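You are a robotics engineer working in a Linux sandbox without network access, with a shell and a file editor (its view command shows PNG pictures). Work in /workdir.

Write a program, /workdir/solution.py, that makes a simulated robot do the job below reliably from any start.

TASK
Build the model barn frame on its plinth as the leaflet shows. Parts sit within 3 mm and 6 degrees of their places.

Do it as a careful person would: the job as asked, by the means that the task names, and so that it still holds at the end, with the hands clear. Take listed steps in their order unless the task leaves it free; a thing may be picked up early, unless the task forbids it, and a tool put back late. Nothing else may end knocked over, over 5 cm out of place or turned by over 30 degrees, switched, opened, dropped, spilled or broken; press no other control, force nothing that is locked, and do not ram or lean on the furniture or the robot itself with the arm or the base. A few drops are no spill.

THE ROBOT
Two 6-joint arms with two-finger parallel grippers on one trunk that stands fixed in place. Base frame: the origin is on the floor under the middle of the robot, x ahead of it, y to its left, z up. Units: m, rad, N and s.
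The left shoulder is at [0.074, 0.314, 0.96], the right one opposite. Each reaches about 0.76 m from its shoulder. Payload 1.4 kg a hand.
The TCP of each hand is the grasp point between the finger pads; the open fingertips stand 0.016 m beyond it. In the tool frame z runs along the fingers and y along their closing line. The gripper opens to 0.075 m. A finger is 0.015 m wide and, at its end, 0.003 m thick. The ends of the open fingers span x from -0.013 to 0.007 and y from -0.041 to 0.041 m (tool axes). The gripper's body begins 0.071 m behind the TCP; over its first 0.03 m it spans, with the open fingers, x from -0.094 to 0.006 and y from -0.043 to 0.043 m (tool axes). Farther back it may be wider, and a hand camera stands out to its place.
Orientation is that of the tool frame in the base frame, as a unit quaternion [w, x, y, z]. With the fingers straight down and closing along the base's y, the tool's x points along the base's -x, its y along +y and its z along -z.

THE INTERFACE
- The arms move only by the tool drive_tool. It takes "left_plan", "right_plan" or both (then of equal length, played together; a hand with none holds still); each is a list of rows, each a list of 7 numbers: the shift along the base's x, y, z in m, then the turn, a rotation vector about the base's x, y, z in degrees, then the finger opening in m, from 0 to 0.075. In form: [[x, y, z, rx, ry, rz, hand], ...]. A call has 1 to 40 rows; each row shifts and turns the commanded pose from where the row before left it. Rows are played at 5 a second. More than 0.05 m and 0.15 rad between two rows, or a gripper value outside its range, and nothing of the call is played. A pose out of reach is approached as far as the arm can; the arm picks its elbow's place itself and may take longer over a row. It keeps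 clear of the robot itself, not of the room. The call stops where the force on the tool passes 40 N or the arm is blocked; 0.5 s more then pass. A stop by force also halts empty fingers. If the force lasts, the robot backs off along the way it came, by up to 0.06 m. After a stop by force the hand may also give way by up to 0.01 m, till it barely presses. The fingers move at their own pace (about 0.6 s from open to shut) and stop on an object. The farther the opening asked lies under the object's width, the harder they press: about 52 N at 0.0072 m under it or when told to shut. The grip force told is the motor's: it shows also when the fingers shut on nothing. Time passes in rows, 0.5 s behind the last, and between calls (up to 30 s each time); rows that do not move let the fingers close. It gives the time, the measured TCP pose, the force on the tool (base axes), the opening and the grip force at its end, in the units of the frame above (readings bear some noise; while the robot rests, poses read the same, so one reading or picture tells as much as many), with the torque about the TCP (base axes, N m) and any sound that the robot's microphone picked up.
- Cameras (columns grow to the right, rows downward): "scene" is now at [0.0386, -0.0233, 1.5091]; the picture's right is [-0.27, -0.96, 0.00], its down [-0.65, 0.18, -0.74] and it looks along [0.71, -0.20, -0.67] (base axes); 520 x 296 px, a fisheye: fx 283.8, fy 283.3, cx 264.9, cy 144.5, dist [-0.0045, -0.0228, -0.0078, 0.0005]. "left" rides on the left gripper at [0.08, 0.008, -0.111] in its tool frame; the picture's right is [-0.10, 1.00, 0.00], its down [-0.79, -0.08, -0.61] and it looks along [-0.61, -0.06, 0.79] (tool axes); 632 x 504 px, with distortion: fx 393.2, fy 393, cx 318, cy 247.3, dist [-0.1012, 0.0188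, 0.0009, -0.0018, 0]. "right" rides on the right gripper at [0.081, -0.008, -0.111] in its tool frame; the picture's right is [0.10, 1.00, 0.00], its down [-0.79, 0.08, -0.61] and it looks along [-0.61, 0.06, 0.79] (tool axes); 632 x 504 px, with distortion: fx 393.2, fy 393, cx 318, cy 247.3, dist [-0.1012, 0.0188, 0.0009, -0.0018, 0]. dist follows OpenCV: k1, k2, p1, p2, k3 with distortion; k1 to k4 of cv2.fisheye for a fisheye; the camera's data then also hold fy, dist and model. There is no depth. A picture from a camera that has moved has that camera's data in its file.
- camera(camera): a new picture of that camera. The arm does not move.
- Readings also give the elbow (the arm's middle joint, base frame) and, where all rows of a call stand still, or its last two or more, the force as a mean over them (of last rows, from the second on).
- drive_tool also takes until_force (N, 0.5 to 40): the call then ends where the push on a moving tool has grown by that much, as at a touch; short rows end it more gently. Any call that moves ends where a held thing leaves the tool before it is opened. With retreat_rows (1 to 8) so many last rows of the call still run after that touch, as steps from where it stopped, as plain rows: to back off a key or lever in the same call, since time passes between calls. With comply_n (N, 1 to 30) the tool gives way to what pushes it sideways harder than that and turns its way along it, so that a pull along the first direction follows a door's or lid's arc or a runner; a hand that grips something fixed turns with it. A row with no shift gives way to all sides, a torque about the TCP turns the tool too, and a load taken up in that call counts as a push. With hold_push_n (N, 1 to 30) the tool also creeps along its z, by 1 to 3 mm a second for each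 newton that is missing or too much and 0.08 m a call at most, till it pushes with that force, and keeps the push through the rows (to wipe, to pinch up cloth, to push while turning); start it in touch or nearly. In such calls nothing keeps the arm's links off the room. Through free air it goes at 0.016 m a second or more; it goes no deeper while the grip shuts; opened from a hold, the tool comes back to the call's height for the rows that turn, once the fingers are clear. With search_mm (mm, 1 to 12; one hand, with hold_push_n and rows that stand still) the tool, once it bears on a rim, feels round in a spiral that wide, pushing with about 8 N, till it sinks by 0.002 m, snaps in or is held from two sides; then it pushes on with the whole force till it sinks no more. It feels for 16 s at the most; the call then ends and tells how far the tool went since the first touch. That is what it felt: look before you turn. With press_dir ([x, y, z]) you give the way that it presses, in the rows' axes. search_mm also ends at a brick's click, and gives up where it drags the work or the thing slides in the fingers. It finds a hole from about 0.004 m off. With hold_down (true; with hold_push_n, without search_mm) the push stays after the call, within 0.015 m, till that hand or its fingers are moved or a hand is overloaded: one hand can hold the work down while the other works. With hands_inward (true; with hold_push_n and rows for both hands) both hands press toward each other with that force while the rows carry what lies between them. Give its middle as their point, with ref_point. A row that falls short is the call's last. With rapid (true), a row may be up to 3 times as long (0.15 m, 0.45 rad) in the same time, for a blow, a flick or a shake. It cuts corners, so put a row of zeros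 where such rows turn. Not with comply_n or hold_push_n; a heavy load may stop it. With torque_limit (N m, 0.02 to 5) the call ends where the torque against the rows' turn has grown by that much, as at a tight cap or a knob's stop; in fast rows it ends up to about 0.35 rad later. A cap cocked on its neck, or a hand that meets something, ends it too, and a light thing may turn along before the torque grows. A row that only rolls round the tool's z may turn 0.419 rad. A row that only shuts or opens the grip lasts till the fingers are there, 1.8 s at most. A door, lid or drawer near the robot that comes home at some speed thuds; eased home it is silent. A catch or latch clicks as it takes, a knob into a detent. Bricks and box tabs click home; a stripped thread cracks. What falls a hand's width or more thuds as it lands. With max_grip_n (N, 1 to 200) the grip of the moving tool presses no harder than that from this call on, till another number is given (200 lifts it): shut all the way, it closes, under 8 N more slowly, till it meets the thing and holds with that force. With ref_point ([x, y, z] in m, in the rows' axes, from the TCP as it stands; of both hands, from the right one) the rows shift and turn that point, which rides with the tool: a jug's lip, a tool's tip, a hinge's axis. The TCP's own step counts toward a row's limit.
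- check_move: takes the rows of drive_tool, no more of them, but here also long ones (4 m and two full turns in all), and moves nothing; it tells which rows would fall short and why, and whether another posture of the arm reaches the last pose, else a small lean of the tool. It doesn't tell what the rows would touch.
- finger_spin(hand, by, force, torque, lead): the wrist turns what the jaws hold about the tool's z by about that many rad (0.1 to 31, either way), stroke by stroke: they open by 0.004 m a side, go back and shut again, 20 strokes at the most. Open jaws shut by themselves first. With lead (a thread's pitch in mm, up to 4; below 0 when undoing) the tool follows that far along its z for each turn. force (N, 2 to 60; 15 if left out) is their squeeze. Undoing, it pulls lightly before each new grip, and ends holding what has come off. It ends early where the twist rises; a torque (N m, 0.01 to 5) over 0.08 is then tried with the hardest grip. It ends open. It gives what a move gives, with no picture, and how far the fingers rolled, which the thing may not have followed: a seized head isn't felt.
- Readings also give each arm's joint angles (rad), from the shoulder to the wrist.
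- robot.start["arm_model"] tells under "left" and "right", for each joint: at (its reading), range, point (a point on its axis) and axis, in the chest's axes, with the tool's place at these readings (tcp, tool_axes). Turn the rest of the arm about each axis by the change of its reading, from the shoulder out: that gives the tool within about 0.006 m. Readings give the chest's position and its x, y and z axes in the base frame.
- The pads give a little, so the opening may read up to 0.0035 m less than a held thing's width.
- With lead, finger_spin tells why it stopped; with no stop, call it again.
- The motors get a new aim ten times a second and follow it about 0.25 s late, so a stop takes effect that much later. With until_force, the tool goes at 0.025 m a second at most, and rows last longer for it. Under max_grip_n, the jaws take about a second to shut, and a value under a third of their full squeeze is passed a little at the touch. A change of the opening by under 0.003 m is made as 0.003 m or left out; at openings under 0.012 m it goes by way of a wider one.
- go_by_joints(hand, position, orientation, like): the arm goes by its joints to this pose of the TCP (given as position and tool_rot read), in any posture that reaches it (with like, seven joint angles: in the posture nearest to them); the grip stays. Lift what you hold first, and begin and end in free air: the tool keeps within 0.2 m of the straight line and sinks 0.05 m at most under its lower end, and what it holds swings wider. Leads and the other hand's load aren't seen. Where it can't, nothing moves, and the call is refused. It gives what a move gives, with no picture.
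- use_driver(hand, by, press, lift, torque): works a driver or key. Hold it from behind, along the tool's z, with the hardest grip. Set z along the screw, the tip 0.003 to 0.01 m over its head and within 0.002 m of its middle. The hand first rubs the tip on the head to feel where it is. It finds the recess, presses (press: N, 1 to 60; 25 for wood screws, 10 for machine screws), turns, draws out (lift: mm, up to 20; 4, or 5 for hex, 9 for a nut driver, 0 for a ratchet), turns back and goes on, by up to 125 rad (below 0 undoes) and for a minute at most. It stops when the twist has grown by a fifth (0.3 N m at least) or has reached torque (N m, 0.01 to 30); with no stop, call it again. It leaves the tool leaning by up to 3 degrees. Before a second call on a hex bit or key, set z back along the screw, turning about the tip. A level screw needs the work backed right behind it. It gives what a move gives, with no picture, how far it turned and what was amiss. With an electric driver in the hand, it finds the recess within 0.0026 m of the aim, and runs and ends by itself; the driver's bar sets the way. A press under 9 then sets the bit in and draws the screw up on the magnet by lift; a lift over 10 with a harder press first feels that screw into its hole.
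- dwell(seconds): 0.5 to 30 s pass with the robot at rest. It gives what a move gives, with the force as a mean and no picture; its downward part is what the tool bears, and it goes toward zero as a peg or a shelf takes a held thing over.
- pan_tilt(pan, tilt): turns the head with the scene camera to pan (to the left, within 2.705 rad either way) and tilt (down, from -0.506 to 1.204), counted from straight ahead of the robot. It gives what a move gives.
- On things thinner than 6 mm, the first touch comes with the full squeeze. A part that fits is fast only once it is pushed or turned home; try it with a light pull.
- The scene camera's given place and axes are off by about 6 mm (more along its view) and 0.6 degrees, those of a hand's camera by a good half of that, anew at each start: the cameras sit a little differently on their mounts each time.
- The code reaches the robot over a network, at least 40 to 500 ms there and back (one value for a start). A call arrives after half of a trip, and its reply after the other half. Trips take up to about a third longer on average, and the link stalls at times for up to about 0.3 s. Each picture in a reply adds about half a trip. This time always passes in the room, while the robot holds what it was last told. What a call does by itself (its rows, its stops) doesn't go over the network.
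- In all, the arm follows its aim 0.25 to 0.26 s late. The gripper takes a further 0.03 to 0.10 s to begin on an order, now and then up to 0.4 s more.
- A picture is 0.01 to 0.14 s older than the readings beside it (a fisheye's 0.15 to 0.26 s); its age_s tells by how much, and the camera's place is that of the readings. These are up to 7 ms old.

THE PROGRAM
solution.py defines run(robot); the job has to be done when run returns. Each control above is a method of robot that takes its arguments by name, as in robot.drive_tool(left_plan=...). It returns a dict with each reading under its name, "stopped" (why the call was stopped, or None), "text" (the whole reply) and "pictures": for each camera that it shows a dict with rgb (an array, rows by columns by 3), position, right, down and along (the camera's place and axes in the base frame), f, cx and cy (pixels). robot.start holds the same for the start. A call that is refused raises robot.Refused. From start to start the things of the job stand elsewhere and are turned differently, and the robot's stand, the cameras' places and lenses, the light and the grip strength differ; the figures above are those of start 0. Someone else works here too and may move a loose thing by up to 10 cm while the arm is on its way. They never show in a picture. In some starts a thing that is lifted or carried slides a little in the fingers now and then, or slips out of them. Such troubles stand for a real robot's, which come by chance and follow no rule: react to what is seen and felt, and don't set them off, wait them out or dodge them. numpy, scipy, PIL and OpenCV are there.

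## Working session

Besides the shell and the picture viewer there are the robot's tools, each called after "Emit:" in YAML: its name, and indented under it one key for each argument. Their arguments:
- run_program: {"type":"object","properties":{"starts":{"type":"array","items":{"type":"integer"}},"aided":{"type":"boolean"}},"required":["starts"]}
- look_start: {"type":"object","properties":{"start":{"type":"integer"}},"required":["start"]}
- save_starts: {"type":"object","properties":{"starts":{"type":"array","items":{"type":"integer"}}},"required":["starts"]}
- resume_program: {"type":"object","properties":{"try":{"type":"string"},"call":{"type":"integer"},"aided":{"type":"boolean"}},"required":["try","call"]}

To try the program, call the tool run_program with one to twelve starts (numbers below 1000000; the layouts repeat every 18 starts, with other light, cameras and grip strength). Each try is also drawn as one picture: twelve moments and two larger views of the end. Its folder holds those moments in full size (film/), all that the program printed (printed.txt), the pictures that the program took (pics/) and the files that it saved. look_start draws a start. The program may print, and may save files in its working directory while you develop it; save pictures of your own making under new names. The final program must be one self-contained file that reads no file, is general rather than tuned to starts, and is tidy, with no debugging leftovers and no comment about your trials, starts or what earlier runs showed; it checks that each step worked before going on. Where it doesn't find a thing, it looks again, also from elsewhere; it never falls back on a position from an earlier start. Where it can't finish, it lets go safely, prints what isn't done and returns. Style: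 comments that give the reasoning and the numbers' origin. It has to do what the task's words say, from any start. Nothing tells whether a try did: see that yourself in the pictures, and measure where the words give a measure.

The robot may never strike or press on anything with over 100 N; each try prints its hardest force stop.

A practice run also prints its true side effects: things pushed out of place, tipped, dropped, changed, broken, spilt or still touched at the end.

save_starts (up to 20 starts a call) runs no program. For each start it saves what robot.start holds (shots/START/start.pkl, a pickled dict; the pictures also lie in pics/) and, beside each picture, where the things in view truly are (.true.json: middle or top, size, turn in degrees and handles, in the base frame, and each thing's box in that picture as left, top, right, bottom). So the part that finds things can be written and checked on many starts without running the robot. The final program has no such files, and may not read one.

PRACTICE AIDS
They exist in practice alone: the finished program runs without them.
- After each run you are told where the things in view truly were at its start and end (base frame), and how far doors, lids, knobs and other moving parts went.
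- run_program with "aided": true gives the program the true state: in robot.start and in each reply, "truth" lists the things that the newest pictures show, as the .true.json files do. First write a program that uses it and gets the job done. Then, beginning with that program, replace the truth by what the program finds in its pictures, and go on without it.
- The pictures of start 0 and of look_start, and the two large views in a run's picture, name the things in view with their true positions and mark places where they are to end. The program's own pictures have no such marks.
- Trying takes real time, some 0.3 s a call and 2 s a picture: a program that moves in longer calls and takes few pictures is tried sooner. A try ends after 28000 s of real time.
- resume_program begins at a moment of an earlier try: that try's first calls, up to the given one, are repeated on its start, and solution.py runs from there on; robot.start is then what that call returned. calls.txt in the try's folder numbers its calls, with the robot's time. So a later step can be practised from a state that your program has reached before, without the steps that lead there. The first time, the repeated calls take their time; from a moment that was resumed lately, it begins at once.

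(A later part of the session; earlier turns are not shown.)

```bash
cd /workdir/prog; cat e_arm.py f_plan.py
```

```text
# ------------------------------------------------------------------------------------------------------- arms

class Arm(Body):
    """An arm as a body: its pose is the true tool's, its states are the errors of its joint readings."""

    # Zero errors grow toward the wrist (the hand is 2 to 6 degrees off), each gear has some play, and a rest of
    # about 2 mrad changes from place to place.
    ZERO = np.array([0.5, 0.5, 0.6, 2.5, 1.3, 2.5]) * DEG
    PLAY = np.array([0.3, 0.1, 0.1, 0.1, 0.15, 0.15]) * DEG
    REST = 0.002
    SAG = np.full(6, 0.6) * DEG
    # Friction keeps a sliding joint this far behind its aim; at the shoulder it grows with the load. Small steps stick
    # and slip, but a steady ramp repeats this lag to about 2 mrad.
    LAG = np.array([6, 23, 14, 12, 12, 9]) * 1e-3

    def __init__(self, world, robot, name):
        self.robot, self.name, self.side = robot, name, 1 if name == "left" else -1
        self.errors, self.motor, self.sense, self.held = np.zeros(24), None, np.zeros(6), None
        mount = Body(world, "mount", None, np.eye(4), spread(0, 0))
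        mount.loosen(spread(15, (0.25, 1, 0)), shoulder(self.side))
        super().__init__(world, "hand", mount, np.eye(4), np.r_[np.full(6, self.REST), self.ZERO, self.PLAY, self.SAG])
        self.fingers = [Body(world, "finger", self, np.eye(4), spread((0, 0.15, 0), 0), finger_shape(s, s == self.side))
                        for s in (1, -1)]
        self.opening, self.parked = WIDE_OPEN, False
        # The trim is learned from every move: an offset of the commanded pose, and each joint's extra lag either way.
        self.trim, self.doubt = np.zeros(18), np.eye(18) * 0.004 ** 2
        self.anchor(robot.start)
        bracket = inv(self.told_pose(robot.start)) @ camera_pose(robot.start["pictures"][name])
        self.camera = Body(world, "camera", self, bracket, spread(3.5, 0.4))
        # The errors make up for one another so far that the fingertips lie within some millimetres of their readings.
        H = (adjoint(shift(*-self.T[:3, 3])) @ self.lever())[:3]
        world.P = world.P - world.P @ H.T @ inv(H @ world.P @ H.T + np.eye(3) * (4 * MM) ** 2) @ H @ world.P

    def told_pose(self, reply):
        w, x, y, z = reply[self.name + "_tool_rot"]
        return frame(Rotation.from_quat([x, y, z, w]).as_matrix(), reply[self.name + "_position"])

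    def motors(self, reply):
        a, s = reply[self.name + "_joint angles"], -self.side
        return np.array([s * a[0], a[1], a[3], a[4], s * (a[5] - np.pi / 2), s * a[6]])

    def read(self, reply):
        motor = self.motors(reply)
        if self.motor is not None and (motor != self.motor).any():
            kept, rest = 0.85 * np.exp(-norm(motor - self.motor) / 0.5), slice(self.states.start, self.states.start + 6)
            self.errors[:6] *= kept
            self.world.P[rest] *= kept
            self.world.P[:, rest] *= kept
            self.world.P[rest, rest] += (1 - kept ** 2) * self.REST ** 2 * np.eye(6)
        self.motor, self.width = motor, reply[self.name + "_grip_width"]
        for finger, sign in zip(self.fingers, (1, -1)):
            finger.attach(self, shift(y=sign * self.width / 2), spread((0, 0.15, 0), 0))
        self.correct(0)

    def terms(self, q, sense):
        """The joints' errors per state, in a posture and with each gear's play taken up in the given sense."""
        frames = joint_frames(self.side, q)
        weight_at = carry(frames[-1], [0.01, 0, 0.06])
        load = [np.cross(weight_at - T[:3, 3], [0, 0, -1]) @ T[:3, axis] / arm
                for T, axis, arm in zip(frames, JOINT_AXES, (1, 0.4, 0.25, 0.1, 0.05, 0.01))]
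        return np.hstack([np.eye(6), np.eye(6), np.diag(sense), np.diag(load)])

    def correct(self, step):
        self.errors = self.errors + step
        self.q = self.motor + self.terms(self.motor, self.sense) @ self.errors
        self.T = tool_at(self.side, self.q)

    def axes(self, q):
        """The tool's small motion about the base frame's origin, per turn of each joint."""
        return np.array([adjoint(T)[:, 3 + axis] for T, axis in zip(joint_frames(self.side, q), JOINT_AXES)]).T

    def lever(self):
        S = self.parent.lever()
        S[:, self.states] = adjoint(self.parent.T) @ self.axes(self.q) @ self.terms(self.motor, self.sense)
        return S

    def solids(self, T, width, load=None):
        """The shapes of the hand with its tool at T, and of a load given as (shape, pose in the tool's frame)."""
        pieces = [(finger.shape, shift(y=sign * width / 2)) for finger, sign in zip(self.fingers, (1, -1))]
        pieces += [(self.shape, np.eye(4)), (self.camera.shape, self.camera.T)] + ([load] if load else [])
        return [(shape, T @ place) for shape, place in pieces]

    def load(self):
        return self.held and (self.held.shape, self.held.T)

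    def tool(self, q):
        return self.parent.T @ tool_at(self.side, q)

    def solve(self, T):
        return joints_for(self.side, inv(self.parent.T) @ T, self.errors[6:12] + self.errors[18:] * [0, 1, 1, 0, 0, 0])

    def joints(self, T):
        q, margin = self.solve(T)
        if margin < 0.01:
            raise Setback("the pose is out of reach")
        return q

    def anchor(self, reply):
        """At the start and after a stop, the robot counts its rows from where the arm is."""
        self.read(reply)
        self.aim, self.way, self.trim[:6] = self.motor, np.zeros(6), 0
        self.doubt[:6, :6] += np.diag(spread(4, 0.5)) ** 2

    def send(self, aims, rest=2, **options):
        """Play one row for each of the joints' aims, and some rows of rest."""
        poses, steps = [tool_at(self.side, q) for q in [self.aim, *aims]], []
        for step in map(offset, poses, poses[1:]):
            count = int(max(norm(step[:3]) / 0.045, norm(step[3:]) / 0.145)) + 1       # a row's limits
            steps += [step / count] * count
        steps += [np.zeros(6)] * rest
        rows = [[*map(float, np.r_[step[:3], step[3:] / DEG]), float(self.opening)] for step in steps]
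        for first in range(0, len(rows), 40):
            reply = self.robot.drive_tool(**{self.name + "_plan": rows[first:first + 40]}, **options)
            if reply["stopped"] or any("reach" in key for key in reply):
                self.anchor(reply)
                raise Setback(f"the {self.name} arm stopped: {reply['stopped'] or 'out of reach'}")
        self.aim = [self.aim, *aims][-1]
        self.sense = np.tanh((self.aim - self.motors(reply)) / 0.005)
        self.read(reply)
        if self.held and self.opening == 0 and self.width < 4 * MM:
            raise Setback(f"the {self.held.kind} has left the fingers")

    def trim_terms(self, q):
        return np.hstack([inv(adjoint(shift(*-tool_at(self.side, q)[:3, 3])) @ self.axes(q)),
                          np.diag(self.way < 0), np.diag(self.way > 0)])

    def learn(self, miss, slid, noise):
        """Update the trim by what the sliding joints missed. The tool's height scatters by 2 mm from call to call."""
        H = self.trim_terms(self.q)[slid]
        self.doubt += np.diag(np.r_[spread(0.5, 0.03), np.full(12, 0.001)]) ** 2
        scatter = np.outer(H[:, Z], H[:, Z]) * 0.002 ** 2 + np.eye(len(H)) * noise ** 2
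        gain = self.doubt @ H.T @ inv(H @ self.doubt @ H.T + scatter)
        self.trim += gain @ miss[slid]
        self.doubt -= gain @ H @ self.doubt

    def move(self, path, rate, free=True):
        """Take the true arm through the postures in path, no joint faster than rate (rad a row). Only moves that end
        in free air teach the trim."""
        def aim_for(posture):
            terms = self.terms(posture, self.way)
            lag = self.LAG * self.way * [1, 0.15 + 0.85 * abs(terms[1, 19]), 1, 1, 1, 1]
            return posture - terms @ self.errors + lag + self.trim_terms(posture) @ self.trim

        aims, q = [self.aim], self.q
        for goal in path:
            # A joint that reverses has its friction taken up first, so that all joints set off together.
            way = np.where(np.abs(goal - q) > 0.004, np.sign(goal - q), self.way)
            if (way != self.way).any():
                self.way = way
                aims.append(aim_for(q))
            start, end = aims[-1], aim_for(goal)
            step = offset(tool_at(self.side, start), tool_at(self.side, end))
            count = int(max(np.abs(end - start).max() / rate, norm(step[:3]) / 0.03, np.abs(end - start).sum() / 0.14)) + 1
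            aims += list(np.linspace(start, end, count + 1)[1:])
            slid, q = np.abs(goal - q) > 0.015, goal
        self.send(aims[1:])
        if free and slid.any():
            self.learn(q - self.q, slid, 0.001 if rate < 0.012 else 0.004)

    def line(self, goal, rate=0.015, free=True):
        """Move the tool straight to goal, in pieces of 20 mm, over which the joints' arcs are straight enough."""
        start = self.pose()
        step = offset(start, goal)
        count = int(norm(step[:3]) / 0.02) + 1
        self.move([self.joints(nudged(start, step * (k + 1) / count)) for k in range(count)], rate, free)

    def run_up(self, goal):
        """The posture from which to creep to goal: every joint gets 20 mrad of steady sliding at least, and in the
        sense in which it will go on when the tool is lowered further."""
        q = self.joints(goal)
        down = self.solve(shift(z=-0.012) @ goal)[0] - q
        return q - np.where(np.abs(down) > 0.003, np.sign(down), self.side) * np.maximum(np.abs(down), 0.02)

    def creep(self, goal):
        """Reach goal to about half a millimetre, from 12 mm above."""
        start, end = self.run_up(goal), self.joints(goal)
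        if np.abs(start - self.q).max() > 0.008:
            self.move([start], 0.03)
        self.move([end], min(np.abs(end - start).max() / 5.5, 0.01))

    def grip(self, opening, force=40):
        self.opening = opening
        self.send([], rest=5, max_grip_n=force)

    def haul(self, goal):
        """Drag what the hand grips to goal. Under some 10 N the soft joints trail by centimetres, so their aims are
        pushed on until they follow. The strain is taken off again at the end, or the hand would leap when it opens."""
        start, push = self.pose(), np.zeros(6)
        step = offset(start, goal)
        count = int(norm(step[:3]) / 0.015 + norm(step[3:]) / 0.12) + 1
        for k in range(1, count + 12):
            wanted = nudged(start, step * min(k / count, 1))
            left = offset(self.pose(), goal)
            if norm(left[:2]) < 4 * MM and abs(left[5]) < 2 * DEG:
                break
            aim = self.joints(wanted) - self.q + self.motor + push
            self.send(np.linspace(self.aim, aim, 5)[1:], rest=0)
            push = np.clip(push + 0.6 * np.clip(self.joints(wanted) - self.q, -0.08, 0.08), -0.4, 0.4)
        self.send(np.linspace(self.aim, self.motor, 12)[1:])
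        self.way = np.zeros(6)


# ---------------------------------------------------------------------------------------------- grips and paths

def clearance(movers, obstacles, limit):
    """The least distance between two lists of (shape, pose), capped at limit."""
    for b, Tb in obstacles:
        centre = carry(Tb, b.middle)
        for a, Ta in movers:
            if norm(carry(Ta, a.middle) - centre) < a.radius + b.radius + limit:
                T = inv(Tb) @ Ta
                limit = a.distance(carry(inv(T), b.outline), b.distance(carry(T, a.outline), limit))
                if limit < 0:
                    return limit
    return limit


# A way to hold a part: the tool's pose in the part's frame, the width between the fingers, and a cost.
Grip = collections.namedtuple("Grip", "T width cost")
PINCH = np.array([0, 0, 10]) * MM


def grip_at(point, quarter, pitch, width, by_tip=False, cost=0.0):
    """The point is where the fingers' ends pinch, or with by_tip where their lowest corner comes."""
    lean = turn(Y, -pitch * DEG) @ FINGERS_DOWN @ shift(*-PINCH)
    lowest = carry(lean, box((-5, 5), (0,), (16.2,)) * MM)[:, 2].min()
    # Steep pitches serve parts that lie on their side; 3.7 mm less depth keeps the fingertips off the table.
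    shy = -3.7 * MM * np.sign(pitch) * (abs(pitch) >= 45)
    return Grip(shift(*np.array(point) * MM) @ turn(Z, quarter * np.pi / 2) @ shift(shy, 0, -lowest * by_tip) @ lean,
                width * MM, cost)


def beam_grips(width, tip):
    """Best 30 mm past the middle: clear of the middle truss, and with the beam's own middle in view. The others are
    for when the arm does not reach that far, or something lies beside the beam."""
    return [grip_at((x, 0, tip + higher), 0, pitch, width, True, (cost + higher) / 2) for pitch in PITCHES
            for x, cost in ((30, 0), (-35, 1), (65, 3), (-60, 4)) for higher in (0, 3)]


# Posts are held near the top, a truss by its cheeks, which shows the camera its face, and the lantern by its eaves.
PITCHES = list(range(-40, 41, 10))
STEEP = PITCHES + [sign * pitch for sign in (1, -1) for pitch in (45, 50, 55, 60, 75, 90, 105, 120)]
GRIPS = {"post": [grip_at((0, 0, 80), 0, pitch, 14) for pitch in STEEP],
         "plate": beam_grips(14, 2.6), "purlin": beam_grips(10, 4), "ridge": beam_grips(12, 8),
         "truss": [grip_at((0, 0, 62), 1, pitch, 24, True) if abs(pitch) < 70 else grip_at((0, 0, 67), 1, pitch, 24)
                   for pitch in STEEP],
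         "lantern": [grip_at((0, 0, 33), k, pitch, 30) for k in (0, 1) for pitch in STEEP],
         "plinth": [grip_at((0, y, z), k, pitch, 30, True) for y in (-48, 48) for k, z in ((0, 17), (1, 24.5))
                    for pitch in PITCHES]}


def twins(kind):
    """The turns that leave a part looking the same."""
    return np.array([turn(Z, k * np.pi / 2) for k in (range(4) if kind == "post" else (0, 2))])


def route(arm, goal, obstacles, load):
    """Postures that lead to goal, 20 mm clear of everything except close to the ends. The path is straight in the
    joints, between rungs above either end: straight up while the arm reaches, then by the shoulder alone."""
    ends = np.array([arm.tool(q)[:3, 3] for q in (arm.q, goal)])
    width = max(arm.width, arm.opening)
    # The hand may start in touch with something, and then only must not get deeper into it.
    slack = np.array([clearance(arm.solids(arm.pose(), width, load), obstacles, 2 * MM) - 1 * MM, 1 * MM])

    def free(a, b):
        length = norm(arm.tool(a)[:3, 3] - arm.tool(b)[:3, 3]) + 0.15 * np.abs(a - b)[3:].sum()
        for q in np.linspace(a, b, int(length / 0.015) + 2)[1:]:
            T = arm.tool(q)
            need = min(0.02, (slack + 0.2 * norm(ends - T[:3, 3], axis=1)).min())
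            if clearance(arm.solids(T, width, load), obstacles, need) < need:
                return False
        return True

    def ladder(q):
        rungs = [q]
        for _ in range(6):
            higher, margin = arm.solve(shift(z=0.035) @ arm.tool(rungs[-1]))
            higher = higher if margin > 0.05 else rungs[-1] - 0.07 * np.eye(6)[1]
            if not free(rungs[-1], higher):
                break
            rungs.append(higher)
        return rungs

    up, down = ladder(arm.q), ladder(goal)
    for i, j in sorted(np.ndindex(len(up), len(down)), key=lambda pair: sum(pair) + 0.1 * abs(pair[0] - pair[1])):
        if free(up[i], down[j]):
            return up[1:i + 1] + down[j::-1]
    raise Setback("there is no free path")
```

```bash
cd /workdir/prog; cat g_scene.py
```

```text
# -------------------------------------------------------------------------------------------------- the scene

TABLE_HEIGHT = 0.74
# Where a thing is modelled rightly, 60 to 90 % of its edge points are found in a picture, and under half only in the
# deepest shadow. Fewer than 60 points tell too little.
FAIR_SHARE, POOR_SHARE, ENOUGH_POINTS = 0.5, 0.35, 60


class Scene:
    """What is known of the things on the table, and the looking that keeps it true."""

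    def __init__(self, robot):
        self.robot, self.world = robot, World()
        self.arms = [Arm(self.world, robot, name) for name in ("left", "right")]
        self.table = Body(self.world, "table", None, shift(z=TABLE_HEIGHT), spread(0, 0),
                          table_shape([(x, y) for x in (200, 2000) for y in (-800, 800)]))
        self.head = Body(self.world, "camera", None, np.eye(4), spread(0, 0))
        self.things, self.parts, self.scenery = [], [], [self.table]
        self.failures = []

    # ---- moving

    def obstacles(self, but=None):
        return [(body.shape, body.pose()) for body in self.scenery + self.things if body is not but]

    def inset(self, points):
        """How far points lie inside the table's rim."""
        sides = self.table.shape.planes[0][np.abs(self.table.shape.planes[0][:, 2]) < 0.5]
        return -(carry(inv(self.table.pose()), points) @ sides[:, :3].T + sides[:, 3]).max(-1)

    def drive(self, arm, posture):
        other = self.arms[arm.side > 0]
        obstacles = self.obstacles(arm.held) + other.solids(other.pose(), other.width, other.load())
        arm.move(route(arm, posture, obstacles, arm.load()), 0.1)

    def park(self, arm):
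        if not arm.parked:
            self.drive(arm, PARKED[arm.side])
            arm.parked = True

    def travel(self, arm, T):
        """Only one arm at a time works over the table."""
        self.park(self.arms[arm.side > 0])
        arm.parked = False
        self.drive(arm, arm.joints(T))

    def effort(self, arm, tools):
        """How awkward tool poses are, with the 35 mm above them that the approach needs. It is infinite out of reach,
        and where the hand leans so far that its camera would meet the table. What has failed before counts more."""
        q, margin = arm.solve(tools)
        margin = np.minimum(margin, arm.solve(shift(z=0.035) @ tools)[1] + 0.03)
        lean = np.arccos(np.clip(-tools[..., 2, 2], -1, 1))
        fine = (margin > 0.07) & (lean < 62 * DEG) & ((tools @ arm.camera.T)[..., 2, 3] > TABLE_HEIGHT + 0.04)
        # With the elbow bent by less than 0.6 rad, the tool's scatter grows from 2 mm to 6.
        stretch = (0.6 / np.maximum(q[..., 2] - ELBOW_BEND, 0.3)) ** 4
        effort = np.where(fine, 0.1 / np.maximum(margin, 0.07) + stretch + (lean / (35 * DEG)) ** 2, np.inf)
        for culprit, T in self.failures:
            if culprit is arm:
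                effort = effort + 6 * (norm((tools - T) * [1, 1, 1, 15], axis=(-2, -1)) < 0.4)
        return effort

    # ---- seeing

    def in_view(self):
        """The things whose edges are matched, and those that only hide them."""
        hands = [body for arm in self.arms for body in (arm, *arm.fingers)]
        return [body for body in self.things if not body.lost], self.scenery + hands

    def clues(self, view):
        return Clues(view, self.table, sum(self.in_view(), []))

    def overview(self):
        for arm in self.arms:
            self.park(arm)
        return View(self.robot.camera(camera="scene")["pictures"]["scene"], self.head)

    def look(self, arm):
        """Take a picture with a hand and fit the scene to it. What fits badly gets the chance to have moved."""
        view = View(self.robot.camera(camera=arm.name)["pictures"][arm.name], arm.camera)
        things, others = self.in_view()
        bodies, others = things + arm.fingers, [body for body in others if body not in arm.fingers]
        before = self.world.save()
        fits = self.world.observe(view, bodies, others)
        plain = self.world.save()
        poor = [body for body in things if fits[body].count >= ENOUGH_POINTS and fits[body].share < FAIR_SHARE]
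        movers = [body for body in poor if not any(body.parent.within(other) for other in poor)]
        while movers:
            self.world.restore(before)
            for body in movers:
                self.unsettle(body)
            refits = self.world.observe(view, bodies, others)
            moved = [body for body in movers if refits[body].share > max(FAIR_SHARE, fits[body].share + 0.12)]
            if moved == movers:
                fits = refits
                break
            self.world.restore(plain)
            movers = moved
        for body in things:
            if fits[body].count >= ENOUGH_POINTS:
                body.misses = body.misses + 1 if fits[body].share < POOR_SHARE else body.misses * (fits[body].share < 0.45)
                if body.kind == "lantern" and not body.misses:
                    self.check_saddle(body, view)
        return view

    def watch(self, arm, *bodies):
        """Look, and insist that the bodies are where they are thought to be."""
        for _ in range(2):
            self.look(arm)
            missed = [body.kind for body in bodies if body.misses]
            if not missed:
                return
        raise Setback(f"the {missed[0]} is not where it was")

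    def unsettle(self, body):
        """A held part slides and turns only along the fingers' faces, and a board only along the table."""
        if body.parent in self.arms:
            body.loosen(spread((3, 0.3, 3), (1.5, 7, 1.5)) * min(1 + body.misses, 3), PINCH)
        else:
            body.loosen(spread((5, 5, 3), (3, 3, 4)) if body in self.parts else spread((10, 10, 0), (0, 0, 4)))

    def check_saddle(self, lantern, view):
        """A quarter turn changes nothing of the lantern but the way its saddle runs, so every picture votes on that."""
        others = [body for body in sum(self.in_view(), []) if body is not lantern]
        for sign in (1, -1):
            lantern.votes += sign * (Edges(view, [lantern], others).measure(0.8)[1] - 0.4).sum()
            lantern.T = lantern.T @ turn(Z, sign * np.pi / 2)
        if lantern.votes < 0:
            lantern.T, lantern.votes = lantern.T @ turn(Z, np.pi / 2), -lantern.votes

    def inspect(self, point, seen, arms=None):
        """Look at a point from 0.27 m, from the easiest direction that is not yet among those seen."""
        options = []
        for arm, swing, pitch in itertools.product(arms or self.arms, range(-120, 121, 20), range(-10, 51, 10)):
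            # The fingers hide the picture's middle, so the point is put 22 degrees off their line.
            T = shift(*point) @ turn(Z, swing * DEG) @ turn(Y, -pitch * DEG) @ FINGERS_DOWN
            T = T @ shift(*-(arm.camera.T[:3, 3] + 0.27 * np.array([-np.sin(22 * DEG), 0, np.cos(22 * DEG)])))
            alike = sum(np.exp(-(norm(carry(T, arm.camera.T[:3, 3]) - eye) / 0.12) ** 2) for eye in seen)
            options.append((self.effort(arm, T) + 5 * alike + 0.5 * arm.parked + 3 * bool(arm.held), arm, T))
        for cost, arm, T in sorted(options, key=lambda option: option[0]):
            if cost < np.inf and clearance(arm.solids(T, WIDE_OPEN, arm.load()), self.obstacles(arm.held), 0.03) >= 0.03:
                arm.opening = 0 if arm.held else WIDE_OPEN
                self.travel(arm, T)
                seen.append(arm.camera.pose()[:3, 3])
                return self.look(arm)
        raise Setback("no hand can look there")

    # ---- finding

    def family(self, body):
        return [body] + [other for other in self.things if other is not body and other.within(body)]

    def guess(self, body, clues, near, radius, upright=False):
        """Put the body where the clues point. Returns the best few poses on the table."""
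        below = [other for other in self.things if not other.lost and not other.within(body)] if body in self.parts else []
        poses = find(self.family(body), clues, Relief(self.table, below), carry(inv(self.table.pose()), near), radius,
                     upright or body not in self.parts, len(clues) > 1 and body in self.parts)
        body.attach(self.table, poses[0], spread((3, 3, 0), (0, 0, 1.5)))
        return poses

    def survey(self, tilt):
        """Find everything in the head's picture, the large things first, and then let the hands make sure of it."""
        self.robot.pan_tilt(pan=0.0, tilt=tilt)
        view = self.overview()
        self.things, self.parts, self.scenery = [], [], [self.table]
        self.head.attach(None, view.told_pose, spread(0, 0))
        self.table.attach(None, shift(z=TABLE_HEIGHT), spread(0, 0))
        corners = mat_corners(view, TABLE_HEIGHT)
        back, centre = corners[:, 0] > corners[:, 0].mean(), np.r_[corners.mean(0) * MM, TABLE_HEIGHT]
        depth = unit(corners[back].mean(0) - corners[~back].mean(0))

        def discover(kind, near, radius, load=()):
            body = Body(self.world, kind, self.table, np.eye(4), spread(0, 0))
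            self.parts += [body] * (kind in RESTS)
            clues = self.clues(view)
            self.things += [body] + [Body(self.world, name, body, T, spread((0.8, 0.8, 0.1), (0.1, 0.1, 0.6)))
                                     for name, T in load]
            self.guess(body, [clues], near, radius, upright=True)
            return body

        # Beyond 0.78 m no hand reaches the table, and the things that lie there would only mislead.
        self.table.shape = table_shape(corners + np.outer(back * (780 - corners[:, 0]), depth))
        # The leaflet faces the robot from behind the work, and its outline is the plainest in the picture.
        leaflet = Body(self.world, "leaflet", self.table, np.eye(4), spread(0, 0))
        self.adopt(leaflet, view, [shift(x, centre[Y]) for x in np.arange(0.45, 0.85, 0.03)], (8, 16))
        if not self.adopt(leaflet, view, [leaflet.T], (1, 4)):
            raise Setback("the leaflet cannot be found")
        self.scenery.append(leaflet)
        # The tray is square: only its plates tell which way round it lies.
        self.tray = discover("tray", centre, 1, [("plate", shift(0, y * MM, 17 * MM)) for y in (67, 111)])
        self.things = [self.tray]
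        self.plinth = discover("plinth", centre, 1)
        # The posts have play in their sockets, so all that they carry shifts together.
        self.roof = Body(self.world, "roof", self.plinth, np.eye(4), spread((0.4, 0.4, 0), (0, 0, 0.1)))
        self.rack = discover("rack", centre, 1, [("post", shift(x * MM, y * MM, 8 * MM)) for x, y in HOLDERS]
                             + [("truss", shift(x * MM, 0, 8 * MM) @ turn(Z, np.pi / 2)) for x in RAILS])
        self.parts = self.family(self.rack)[1:]
        beams = [discover(kind, self.tray.middle(), 0.12) for kind in ("purlin", "purlin", "ridge", "plate", "plate")]
        self.world.observe(view, *self.in_view())

        # The head's own error (6 mm and 0.6 degrees) shifts the whole table, and distorts it a little.
        self.head.loosen(spread(7, 0.6))
        self.table.loosen(spread((12, 12, 2), (0, 0, 0.6)), centre)
        for body in (self.tray, self.plinth, self.rack):
            body.loosen(spread((3, 3, 0), (0, 0, 1)))
        for beam in beams:
            beam.attach(self.tray, inv(self.tray.T) @ beam.T, spread((3, 3, 2), 1.5))
            beam.misses = 2
        # The grey lantern on the grey tray is too faint for the head, so it is left to be searched for.
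        lantern = Body(self.world, "lantern", self.tray, shift(y=-0.09), spread(0, 0))
        lantern.lost = True
        self.things.append(lantern)
        self.parts.append(lantern)
        for arm in self.arms:
            board = min((self.rack, self.tray), key=lambda body: norm(body.middle() - shoulder(arm.side)))
            self.inspect(board.middle(), [], [arm])
        self.inspect(self.plinth.middle(), [])

    def verify(self, body):
        """Look right at a thing that pictures have missed, and search for it if it is not there."""
        seen, body.misses = [], 0
        for _ in range(0 if body.lost else 2):
            self.inspect(body.middle(), seen)
            if not body.misses:
                return
        self.search(body)

    def search(self, body):
        """Look with the head and a hand, guess from all pictures so far, look at the guess from a new side, and so
        on, until the edges in two pictures in a row agree with the guess."""
        near, seen, family = body.middle(), [], self.family(body)
        for member in family:
            member.lost = True
        view = self.overview()
        self.world.observe(view, *self.in_view())
        clues = [self.clues(view)]
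        if body not in self.parts:
            self.guess(body, clues, near, 0.1)
        for attempt in range(7):
            view = self.inspect(body.middle(), seen)
            if not body.lost and not body.misses:
                return
            for member in family:
                member.lost = True
            clues.append(self.clues(view))
            if self.adopt(body, view, self.guess(body, clues, near, 0.1 + 0.04 * attempt)):
                for member in family:
                    member.lost, member.misses = False, 1
        for member in family:
            member.lost = True
        raise Setback(f"the {body.kind} cannot be found")

    def adopt(self, body, view, poses, scales=(1,)):
        """Keep that one of the poses which, once fitted, matches the view's edges best. Tells whether it is any good."""
        family = self.family(body)
        others = [other for other in sum(self.in_view(), []) if other not in family]
        sigma = spread(2.5, np.clip(0.2 / body.shape.radius, 2, 6)) * ([1] * 6 if body in self.parts else [1, 1, 0, 0, 0, 1])
        before, trials = self.world.save(), []
        for T, scale in itertools.product(poses, scales):
            body.attach(body.parent, T, np.minimum(sigma * scale, 0.25), carry(T, body.shape.middle))
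            fit = self.world.observe(view, family, others)[body]
            trials.append((fit.count * (fit.share - POOR_SHARE), fit, self.world.save()))
            self.world.restore(before)
        _, fit, fitted = max(trials, key=lambda trial: trial[0])
        good = fit.count >= ENOUGH_POINTS and fit.share > 0.45
        if good:
            self.world.restore(fitted)
            body.votes = 0
        return good
```

```bash
cd /workdir/prog; sed -n 1,215p j_job.py
```

```text
# ---------------------------------------------------------------------------------------------------- the job

Seat = collections.namedtuple("Seat", "kind step place")
# One pick and put: the part's twin to take, the pose to leave it in, and the fingers' opening for either.
Leg = collections.namedtuple("Leg", "cost part arm grip twin taking target leaving arrives")

# The leaflet's steps, as poses on the plinth (x, y, z in mm, quarter turns). The heights add up from the sockets' floor.
SEATS = [Seat(kind, step, shift(x * MM, y * MM, z * MM) @ turn(Z, quarter * np.pi / 2))
         for step, (kind, spots, z, quarter) in enumerate([
             ("post", SOCKETS, 14, 0), ("plate", [(0, -48), (0, 48)], 110, 0), ("truss", [(-96, 0), (0, 0), (96, 0)], 120, 1),
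             ("purlin", [(0, -38), (0, 38)], 154, 0), ("ridge", [(0, 0)], 180, 0), ("lantern", [(0, 0)], 193, 0)])
         for x, y in spots]
# How far a part sinks from its first possible touch to its seat (mm).
DEPTH = {"post": 16, "plate": 19, "truss": 9, "purlin": 9, "ridge": 9, "lantern": 9}
# Pegs, sockets and slots centre the other parts, but nothing locates these two lengthwise.
SLIDING = ("purlin", "ridge")
SLAB = Shape([(block(240, 140, 0, 14), STONE)], spacing=8 * MM)


class Job(Scene):
    def __init__(self, robot):
        super().__init__(robot)
        self.attempt, self.tries = None, collections.Counter()

    # ---- planning

    def efforts(self, kind, poses, grips=None):
        """The efforts of holding a part at each pose: an array by pose, arm, grip and twin."""
        grips = grips or GRIPS[kind]
        tools = np.asarray(poses)[:, None, None] @ twins(kind) @ np.array([grip.T for grip in grips])[:, None]
        return np.stack([self.effort(arm, tools) for arm in self.arms], 1) + [[grip.cost] for grip in grips]

    def room(self, arm, part, grip, T):
        """The widest useful opening with which the hand gets down round the part at T, or 0 if there is none."""
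        obstacles = self.obstacles(part) + [(part.shape, T)]
        for opening in grip.width + np.array([16, 11, 7]) * MM:
            if all(clearance(arm.solids(shift(z=z) @ T @ grip.T, opening), obstacles, 1.5 * MM) >= 1.5 * MM
                   for z in (0, 0.015, 0.03)):
                return opening
        return 0

    def stops(self, part):
        """Poses in which the part may be set down: on the table or the tray, where it is flat for 15 mm round."""
        relief = Relief(self.table, [body for body in self.things + self.scenery[1:] if body is not part])
        poses = []
        for axis, angle in RESTS[part.kind] * (1200 // len(RESTS[part.kind])):
            rest = turn(axis, angle * DEG)
            outline = carry(rest, part.shape.outline)
            low, high = outline.min(0), outline.max(0)
            T = shift(*RNG.uniform((0.2, -0.5), (0.65, 0.5))) @ turn(Z, RNG.uniform(0, 2 * np.pi))
            ground = carry(T, box(*(np.arange(low[k] - 0.015, high[k] + 0.017, 0.004) for k in (X, Y)), (0,)))
            heights = relief.heights[tuple(relief.cells(ground).T)]
            if np.ptp(heights) < 1 * MM and heights[0] < 0.01 and self.inset(carry(self.table.pose(), ground)).min() > 0.02:
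                poses.append(self.table.pose() @ shift(z=heights[0] - low[Z]) @ T @ rest)
        return poses

    def plan(self, part, goals, stops=()):
        """The first leg of the cheapest chain of grips that takes the part to one of the goals, if need be by way of
        stops, where it is set down and taken anew. None if there is no such chain."""
        poses, grips, turns, openings = [part.pose(), *stops, *goals], GRIPS[part.kind], twins(part.kind), {}
        if part.parent in self.arms:
            grips = grips + [Grip(inv(part.T), part.parent.width, 0)]
        table = self.efforts(part.kind, poses, grips).reshape(len(poses), -1, len(turns))
        if part.parent in self.arms:
            present = 0, (self.arms.index(part.parent) + 1) * len(grips) - 1, 0
            table[0], table[present], openings[present] = np.inf, 0, 0
        while True:
            # Costs to go, for ever more legs. Room for the hand is costly to check, so only the best chain's is.
            best, togo = table.min(2), [np.r_[np.full(len(stops) + 1, np.inf), np.zeros(len(goals))]]
            while len(togo) < 4 and togo[-1][0] == np.inf:
                togo.append((best + (best + togo[-1][:, None]).min(0)).min(1))
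            if togo[-1][0] == np.inf:
                return None
            chain, here = [], 0
            for rest in togo[-2::-1]:
                there, hold = np.unravel_index((best[here] + best + rest[:, None]).argmin(), best.shape)
                chain += [(k, hold, table[k, hold].argmin()) for k in (here, there)]
                here = there
            unchecked = [link for link in chain if link not in openings]
            for k, hold, twin in unchecked:
                arm, grip = self.arms[hold // len(grips)], grips[hold % len(grips)]
                opening = openings[k, hold, twin] = self.room(arm, part, grip, poses[k] @ turns[twin])
                table[k, hold, twin] += 0.3 * (16 - (opening - grip.width) / MM) if opening else np.inf
            if not unchecked:
                (_, hold, take), (k, _, leave) = chain[:2]
                return Leg(togo[-1][0] + 5 * len(chain), part, self.arms[hold // len(grips)], grips[hold % len(grips)],
                           turns[take], openings[chain[0]], poses[k] @ turns[leave], openings[chain[1]], len(chain) == 2)

    # ---- the plinth

    def plinth_cost(self, poses):
        """How hard the parts are to place with the plinth at each of the poses; 14 stands for a regrip."""
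        total = 0
        for kind, _, place in self.open_seats():
            taking = self.efforts(kind, [part.pose() for part in self.parts if part.kind == kind]).min(3)
            placing = self.efforts(kind, poses @ place).min(3)
            direct = np.minimum((taking + placing[:, None]).min((2, 3)), 14).mean(1)
            total = total + (direct + np.minimum(placing.min((1, 2)), 30) / 2) * (0.3 if kind == "post" else 1)
        return total

    def drag_plan(self):
        """The arms reach the roof only on a plinth that stands near, between the boards. Returns the leg that drags
        it there, or None if it stands well enough."""
        plinth, here = self.plinth, self.plinth.pose()
        others = [(body.shape, body.pose()) for body in self.things + self.scenery[1:] if not body.within(plinth)]
        boards = [(body.shape, body.pose()) for body in (self.rack, self.tray)]
        middle = (self.rack.middle() + self.tray.middle())[Y] / 2
        poses = [shift(x, middle + y, here[Z, 3]) @ turn(Z, heading(here) + a * DEG) for x in np.arange(0.32, 0.53, 0.015)
                 for y in np.arange(-0.09, 0.091, 0.015) for a in np.arange(-90, 90, 7.5)]
        poses = [T for T in poses if self.inset(carry(T, SLAB.outline)).min() > 0.008
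                 and clearance([(SLAB, T)], boards, 0.015) >= 0.015]
        steps = np.array([offset(here, T) for T in [here] + poses])
        cost = self.plinth_cost(np.array([here] + poses)) + 10 * norm(steps[:, :3], axis=1) + 2 * abs(steps[:, 5])
        cost[1:] += 5
        # On its way it keeps 5 mm from everything, or at least does not come closer than it is.
        gaps = [clearance([(SLAB, here)], [other], 6 * MM) - 1 * MM for other in others]
        for k in np.argsort(cost)[:(cost < cost[0]).sum()]:
            way = [nudged(here, steps[k] * f) for f in np.linspace(0, 1, 10)]
            if all(gap < -1 * MM or clearance([(SLAB, T) for T in way], [other], gap) >= gap for other, gap in zip(others, gaps)):
                holds = self.efforts("plinth", way[::3]).max(0)
                for side, index, turned in zip(*np.unravel_index(np.argsort(holds, None)[:np.isfinite(holds).sum()], holds.shape)):
                    arm, grip, twin = self.arms[side], GRIPS["plinth"][index], twins("plinth")[turned]
                    opening = min(self.room(arm, plinth, grip, T @ twin) for T in way[::3])
                    if opening:
                        return Leg(cost[k], plinth, arm, grip, twin, opening, way[-1], opening, True)
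        return None

    def drag(self, leg):
        """The plinth weighs about as much as a hand may lift, so it slides, gripped by a middle socket."""
        arm, plinth = leg.arm, self.plinth
        self.reach(leg)
        self.close(leg, 60)
        held = inv(arm.pose()) @ plinth.pose()
        try:
            arm.haul(leg.target @ inv(held))
        finally:
            T = inv(self.table.pose()) @ arm.pose() @ held
            plinth.attach(self.table, shift(*T[:2, 3]) @ turn(Z, heading(T)), spread((4, 4, 0), (0, 0, 2)))
        arm.grip(leg.leaving)
        arm.line(self.above(arm, arm.pose(), 0.05))
        self.watch(arm, plinth)

    # ---- handling

    def above(self, arm, T, wanted):
        """T, raised by as much of the wanted height as the arm reaches."""
        for z in np.linspace(wanted, 0, 8):
            if arm.solve(shift(z=z) @ T)[1] > 0.04:
                break
        return shift(z=z) @ T

    def reach(self, leg):
        """Bring the open fingers round the part: first 6 mm over its top, until the picture shows them in line."""
        arm, part = leg.arm, leg.part
        planned = part.pose() @ leg.twin @ leg.grip.T
        self.attempt = arm, planned

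        def tool():
            T = part.pose() @ leg.twin @ leg.grip.T
            if norm(offset(planned, T) * [1, 1, 1, 0.1, 0.1, 0.1]) > 0.025:
                raise Setback(f"the {part.kind} lies otherwise than it seemed")
            return T

        top = carry(part.pose(), part.shape.outline)[:, Z].max()
        rise = np.clip(top + 6 * MM - carry(planned, [0, 0, 0.018])[Z], 0.012, 0.06)
        arm.opening = leg.taking
        self.travel(arm, self.above(arm, planned, rise + 0.04))
        self.watch(arm, part)
        for attempt in range(3):
            for _ in range(3):
                arm.creep(self.above(arm, tool(), rise))
                self.watch(arm, part)
                if norm(offset(arm.pose(), tool())[:2]) < 2 * MM:
                    break
            arm.line(tool())
            self.watch(arm, part)
            miss = offset(arm.pose(), tool())
            if max(norm(miss[:2]) - 1 * MM, abs(miss[Z])) < (2.6 + 0.7 * attempt) * MM:
                return
            arm.line(self.above(arm, tool(), rise))
        raise Setback(f"the fingers did not get round the {part.kind}")

    def close(self, leg, force):
        leg.arm.grip(0, force)
        if abs(leg.arm.width - leg.grip.width) > 4 * MM:
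            leg.part.misses = 2
            raise Setback(f"the grip missed the {leg.part.kind}")

    def pick(self, leg):
        arm, part = leg.arm, leg.part
        self.reach(leg)
        self.close(leg, 40)
        # The fingers centre the part and square it to their faces.
        ideal = inv(leg.grip.T)
        step = offset(ideal, inv(arm.pose()) @ part.pose() @ leg.twin)
        part.attach(arm, nudged(ideal, step * [1, 0, 1, 0, 1, 0]), spread((0.7, 0.2, 0.7), (1, 0.7, 0.7)), PINCH)
        arm.held = part
        arm.line(self.above(arm, arm.pose(), 0.035))
        self.watch(arm, part)

    def pressed_pose(self, arm, base):
        """The held part's pose on the base while the hand presses it down. A few newtons make the frame lean by up to
        5 mm and the arm's gears change sides; all that springs back, so nothing else is kept of this picture."""
        before = self.world.save()
        self.roof.loosen(spread((3, 3, 0.3), (0, 0, 0.7)))
        for post in self.parts:
            post.loosen(spread(0, (1.5, 1.5, 0)) * (post.parent is self.plinth))
        arm.loosen(np.r_[np.full(6, 0.3 * DEG), np.zeros(18)])
        arm.held.loosen(spread((0.5, 0.1, 0.5), (1, 1, 0.5)), PINCH)
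        self.look(arm)
        T = inv(base.pose()) @ arm.held.pose()
        self.world.restore(before)
        return T
```

```bash
cd /workdir/prog; sed -n 216,430p j_job.py; cat z_dev.py; cat ../mk.sh
```

```text
    def put(self, leg, base):
        """Set the held part down on the base: hover until the picture shows it in line, lower it, and let go only
        when the picture shows it home."""
        arm, part, seating = leg.arm, leg.part, base is not self.table
        place, corners = inv(base.pose()) @ leg.target, box(*zip(part.shape.low, part.shape.high))
        feet = corners[np.argsort(carry(place, corners)[:, Z])[:4]]
        hover, bias = ((DEPTH[part.kind] + 6) if seating else 15) * MM, np.zeros(3)
        lengthwise, watched = place[:3, X] * (seating and part.kind in SLIDING), (part, self.plinth) * seating
        self.attempt = arm, leg.target @ inv(part.T)

        def tool(z, aside=0):
            return base.pose() @ shift(*(bias + aside)[:2], z) @ place @ inv(part.T)

        def error(T):
            return carry(T, feet) - carry(place, feet)

        def lower():
            # The soft arm presses with about 1 N for each mm of extra aim, and its height scatters by 2 mm.
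            aside = 0
            for depth in (4, 7):
                arm.line(tool(-depth * MM, aside), 0.01, free=False)
                T = self.pressed_pose(arm, base)
                if error(T)[:, Z].mean() < 1.5 * MM and error(T)[:, Z].max() < 3 * MM:
                    return T, True
                aside = -error(T).mean(0)
            return T, False

        self.travel(arm, self.above(arm, tool(hover), 0.03))
        self.watch(arm, *watched)
        for attempt in range(5):
            for _ in range(4 if seating else 1):
                arm.creep(tool(hover))
                self.watch(arm, *watched)
                if norm((error(inv(base.pose()) @ part.pose()) - bias)[:, :2], axis=1).max() < 1.1 * MM:
                    break
            T, home = lower()
            along = error(T).mean(0) @ lengthwise
            if not seating or (home and abs(along) < (1 + 0.2 * attempt) * MM):
                break
            bias -= 0.5 * home * along * lengthwise
            arm.line(tool(hover))
        else:
            raise Setback(f"the {part.kind} does not go home")

        # Let go, it settles into its seat, and keeps only the offsets that the seat leaves free.
        step = np.r_[along * lengthwise, 0, 0, 0] if seating else offset(place, T) * [1, 1, 0, 0, 0, 1]
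        arm.grip(leg.leaving)
        arm.held = None
        part.attach(base, nudged(place, step), spread((0.7, 0.7, 0.5), 0.7) * (1 if seating else 2))
        arm.line(self.above(arm, arm.pose(), 0.055))
        self.watch(arm, part)
        # The fingers hide one end of a beam and the other lies outside the picture, so that takes a look of its own.
        if lengthwise.any():
            self.inspect(part.middle(), [arm.camera.pose()[:3, 3]])

    def recover(self):
        """After a setback: note a part that has gone, open a hand that holds none, and get clear upward."""
        self.failures += [self.attempt] * bool(self.attempt)
        for arm in self.arms:
            part = arm.held
            if part and arm.width < 4 * MM:
                part.attach(self.table, shift(*carry(inv(self.table.pose()), part.middle())[:2]), spread(0, 0))
                arm.held, part.lost = None, True
            if not arm.held and arm.opening == 0:
                arm.grip(arm.width + 14 * MM)
            if self.attempt and self.attempt[0] is arm:
                self.attempt = None
                arm.line(self.above(arm, arm.pose(), 0.04))

    # ---- the order of work

    def occupant(self, seat, slack):
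        """The part that sits in a seat, to the task's 3 mm and 6 degrees times the slack."""
        for part in self.parts:
            if part.kind == seat.kind and not part.lost and part.parent not in self.arms:
                for T in self.plinth.pose() @ seat.place @ twins(part.kind):
                    apart = norm(part.middle() - carry(T, part.shape.middle)) / (3 * MM)
                    if max(apart, norm(offset(T, part.pose())[3:]) / (6 * DEG)) < slack:
                        return part
        return None

    def occupants(self):
        """A part that was just placed has to sit well within the tolerance, or it is placed again, though not for
        ever. One that bears well seated parts cannot be far off, whatever the pictures make of it."""
        found, top = [], None
        for seat in SEATS[::-1]:
            part = self.occupant(seat, 2)
            if part and top in (None, seat.step):
                part = self.occupant(seat, min(0.55 + 0.15 * self.tries[part], 1) if part.kind in SLIDING else 0.9)
                top = seat.step if part else top
            found.insert(0, part)
        return found

    def open_seats(self):
        return [seat for seat, part in zip(SEATS, self.occupants()) if not part]

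    def confirm(self):
        """Make sure of all that pictures have missed: the boards first, since what stands on them goes with them."""
        for body in sorted(self.things, key=lambda body: body in self.parts):
            if (body.lost or body.misses >= 2) and body.parent not in self.arms:
                self.verify(body)

    def next_leg(self):
        """The leg to go next and the body to leave the part on, or None when all seats are filled."""
        placed, seats = self.occupants(), self.open_seats()
        if not seats:
            return None
        loose = [part for part in self.parts if part not in placed]
        kind = seats[0].kind
        # Far seats first, so that the camera need not look past what is built.
        near = shoulder(1 if kind in ("post", "truss") else -1)
        base, places = self.plinth if kind == "post" else self.roof, [seat.place for seat in seats if seat.kind == kind]
        if kind == "lantern":
            base, places = placed[-2], [inv(SEATS[-2].place) @ SEATS[-1].place]
        goals = sorted((base.pose() @ place for place in places), key=lambda T: -norm((T[:3, 3] - near)[:2]))

        # What is in a hand comes first, then what lies astray on the plinth, from the top down.
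        def astray(part):
            return (np.abs(carry(inv(self.plinth.pose()) @ part.pose(), part.shape.outline))[:, :2] < SLAB.high[:2]).all(1).any()

        urgent = [arm.held for arm in self.arms if arm.held] or sorted(filter(astray, loose), key=lambda p: -p.middle()[Z])[:1]
        choice = [part for part in urgent or loose if part.kind == kind and not (urgent and part.misses)]
        for stopping in (False, True):
            for targets in [goals] if urgent else [[goal] for goal in goals]:
                legs = [self.plan(part, targets, self.stops(part) if stopping else ()) for part in choice]
                legs = [leg for leg in legs if leg]
                if legs:
                    leg = min(legs, key=lambda leg: leg.cost + 20 * norm((leg.part.middle() - shoulder(leg.arm.side))[:2]))
                    return leg, base if leg.arrives else self.table
        leg = self.plan(urgent[0], self.stops(urgent[0])) if urgent else self.drag_plan()
        if not leg:
            raise Setback(f"no hand can bring a {kind} to its place")
        return leg, self.table

    def advance(self):
        """Do the next thing that is needed. Returns whether there was any."""
        self.attempt = None
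        if not any(arm.held for arm in self.arms):
            self.confirm()
        leg = self.drag_plan() if self.tries[self.plinth] < 3 and set(self.tries) <= {self.plinth} else None
        leg, base = (leg, self.table) if leg else self.next_leg() or (None, None)
        if leg:
            self.tries[leg.part] += 1
            if leg.part is self.plinth:
                self.drag(leg)
            else:
                if not leg.arm.held:
                    self.pick(leg)
                self.put(leg, base)
        return bool(leg)

    def orient(self):
        """The head sees the whole table at a tilt of 1.05 rad; if that picture misleads, others are tried."""
        for tilt in (1.05, 0.95, 1.15):
            try:
                self.survey(tilt)
                return self.confirm()
            except Setback as setback:
                print("Looking again:", setback)
        raise Setback("the parts cannot all be found")

    def build(self):
        self.orient()
        setbacks, seen = 0, []
        # 15 legs would do; the limits only end a job that gets nowhere.
        while setbacks < 20 and sum(self.tries.values()) < 60:
            try:
                if self.advance():
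                    seen = []
                elif len(seen) < 2:
                    self.inspect(self.plinth.middle() + [0, 0, 0.13], seen)
                else:
                    return
            except Setback as setback:
                print("Setback:", setback)
                setbacks += 1
                with contextlib.suppress(Setback):
                    self.recover()
        raise Setback("too much has gone wrong")

    def withdraw(self):
        """Set down what a hand still holds, and take the hands away."""
        for arm in sorted(self.arms, key=lambda arm: arm.parked):
            for _ in range(3):
                try:
                    leg = arm.held and self.plan(arm.held, self.stops(arm.held))
                    if leg:
                        self.put(leg, self.table)
                    self.park(arm)
                    break
                except Setback as setback:
                    print("Setback:", setback)
                    with contextlib.suppress(Setback):
                        self.recover()


def run(robot):
    job = Job(robot)
    try:
        job.build()
        print("The frame is built.")
    except (Setback, robot.Refused) as reason:
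        missing = collections.Counter(seat.kind for seat in (job.open_seats() if job.parts else SEATS))
        print(f"Not finished: {reason}. Not in place:", ", ".join(f"{count} x {kind}" for kind, count in missing.items()))
    job.withdraw()
# ---- DEV
import pickle,sys,time,traceback,os,io
np.set_printoptions(suppress=True,linewidth=220,precision=1)
SNAPS=[]; REC=[]; JOB=[]
class Recorder:
    def __init__(s,robot): s.r=robot; s.start=robot.start; s.Refused=robot.Refused; s.log=[]; s.truth=robot.start.get('truth'); s.npic=0; REC[:]=[s]
    def __getattr__(s,name):
        def call(**kw):
            r=getattr(s.r,name)(**kw)
            e={k:v for k,v in r.items() if k!='pictures'}
            e['pictures']={c:{k:v for k,v in p.items() if k!='rgb'} for c,p in r.get('pictures',{}).items()}
            s.log.append((name,kw,e))
            if name=='camera': s.truth=r.get('truth'); s.npic+=1
            if r.get('stopped'): print('!STOP',len(s.log),r['stopped'])
            if 'sound' in r['text'] or 'hear' in r['text']: print('!SOUND',len(s.log),[l[:60] for l in r['text'].split('\n') if 'sound' in l or 'hear' in l])
            return {k:v for k,v in r.items() if k!='truth'}
        return call
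def rep(res): return ' '.join('%s:%d/%.2f'%(b.kind[:4],n,s) for b,(n,s) in res.items() if n>40)
LAST={}
_obs=World.observe
def observe(self,view,bodies,scenery):
    res=_obs(self,view,bodies,scenery); LAST.update(res=res,bodies=bodies,scenery=scenery); return res
World.observe=observe
def snap(view,fits):
    r=REC[0]; c=list(r.log[-1][2]['pictures'])[0]
    SNAPS.append(dict(n=len(r.log),cam=c,eye=view.camera.pose(),things=[(b.kind,b.pose(),b.parent.kind if b.parent else None,tuple(fits.get(b,(0,0)))) for b in [*LAST['bodies'],*LAST['scenery']]]))
_look=Scene.look
def look(self,arm):
    f=sys._getframe(1); T=arm.pose(); Th=arm.held and arm.held.T
    tag='P' if f.f_code.co_name=='pressed_pose' else ' '
    while f.f_code.co_name in('watch','lower','pressed_pose'): f=f.f_back
    view=_look(self,arm); L=f.f_locals; out='%3d %s %-5s d%s'%(len(self.robot.log),arm.name[0]+tag,f.f_code.co_name[:5],offset(T,arm.pose())[:3]*1e3)
    ed=Edges(view,LAST['bodies'],LAST['scenery']); w=ed.measure(.8)[1]; res={b:((ed.owner==k).sum(),w[ed.owner==k].sum()/max((ed.owner==k).sum(),1)) for k,b in enumerate(LAST['bodies'])}
    snap(view,res); part=L.get('part')
    if part is not None:
        if arm.held and 'place' in L:
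            g=L['base'].pose()@L['place']; e=offset(g,part.pose()); out+=' err%s%s'%(e[:3]*1e3,e[3:]/DEG)
        elif 'place' in L:
            e=offset(L['place'],inv(L['base'].pose())@part.pose()); out+=' SET%s%s'%(e[:3]*1e3,e[3:]/DEG)
        elif not arm.held and 'leg' in L:
            e=offset(part.pose()@L['leg'].twin@L['leg'].grip.T,arm.pose()); out+=' err%s%s'%(e[:3]*1e3,e[3:]/DEG)
        if tag=='P': out+=' roof%s'%(self.roof.T[:3,3]*1e3)
        if Th is not None and arm.held: e=offset(Th,arm.held.T); out+=' slip%s%s'%(e[:3]*1e3,e[3:]/DEG)
        out+=' %s:%d/%.2f'%(part.kind,*res.get(part,(0,0)))
    if f.f_code.co_name=='inspect':
        for b in self.parts:
            if b.parent.kind in('roof','ridge') and b.kind in SLIDING: out+=' %s@%.1f'%(b.kind,(inv(self.plinth.pose())@b.pose())[0,3]*1e3)
    low={b:v for b,v in res.items() if v[1]<.45}
    print(out,'low',rep(low) if part is not None else rep(res)); return view
Scene.look=look
def traced(cls,name,say):
    f=getattr(cls,name)
    def g(self,*a,**k):
        t=time.process_time()
        try: r=f(self,*a,**k)
        except Setback as e: print('  x',name,e); raise
        s=say(self,r,*a,**k)
        if s: print(s,'(%.1fs)'%(time.process_time()-t))
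        return r
    setattr(cls,name,g)
def pose_text(T): return '%s yaw %.0f up %s'%(T[:3,3]*1e3,heading(T)/DEG,np.round(T[2,:3],1))
def leg_text(leg): return '%s %s cost %.1f pitch %.0f open %.0f/%.0f to %s %s'%(leg.part.kind,leg.arm.name,leg.cost,np.arccos(-leg.grip.T[2,2])/DEG,(leg.taking-leg.grip.width)*1e3,(leg.leaving-leg.grip.width)*1e3,pose_text(leg.target),'' if leg.arrives else 'STOP')
traced(Job,'next_leg',lambda s,r:r and 'LEG '+leg_text(r[0]))
traced(Job,'drag_plan',lambda s,r:'DRAG from '+pose_text(s.plinth.pose())+(' '+leg_text(r) if r else ' none'))
traced(Scene,'guess',lambda s,r,b,*a,**k:'guess %s %s'%(b.kind,pose_text(b.pose())))
traced(Scene,'adopt',lambda s,r,b,*a,**k:'adopt %s %s %s'%(b.kind,r,pose_text(b.pose())))
traced(Scene,'verify',lambda s,r,b:'!verified %d %s %s'%(len(s.robot.log),b.kind,pose_text(b.pose())) if s.tries else 'verified %s %s'%(b.kind,pose_text(b.pose())))
_rec=Job.recover
def recover(self): print('!at',len(self.robot.log)); _rec(self)
Job.recover=recover
_init=Job.__init__
def init(self,robot): JOB[:]=[self]; _init(self,robot)
Job.__init__=init
_run=run
def run(robot):
    r=Recorder(robot); t=time.process_time(); out=io.StringIO()
    try:
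        with contextlib.redirect_stdout(out): _run(r)
    except Exception as e:
        print('FAIL',repr(e)[:150],[(f.name,f.lineno) for f in traceback.extract_tb(e.__traceback__)])
    finally:
        job=JOB[0]; text=out.getvalue()
        print(*[l[:110] for l in text.split('\n') if l[:1]=='!' or l[:4] in('Setb','Look','Not ','The ')][:24],sep='\n')
        print('calls',len(r.log),'pics',r.npic,'legs',sum(job.tries.values()),'cpu %.0f'%(time.process_time()-t))
        if not os.environ.get('REPLAY'):
            open('log.txt','w').write(text); pickle.dump((r.start,r.log,SNAPS),open('log.pkl','wb'))
        else: LAST['text']=text
#!/bin/bash
cd /workdir; cat prog/[a-y]_*.py > solution.py; [ "$1" = final ] || cat prog/z_dev.py >> solution.py; python3 -m py_compile solution.py
```

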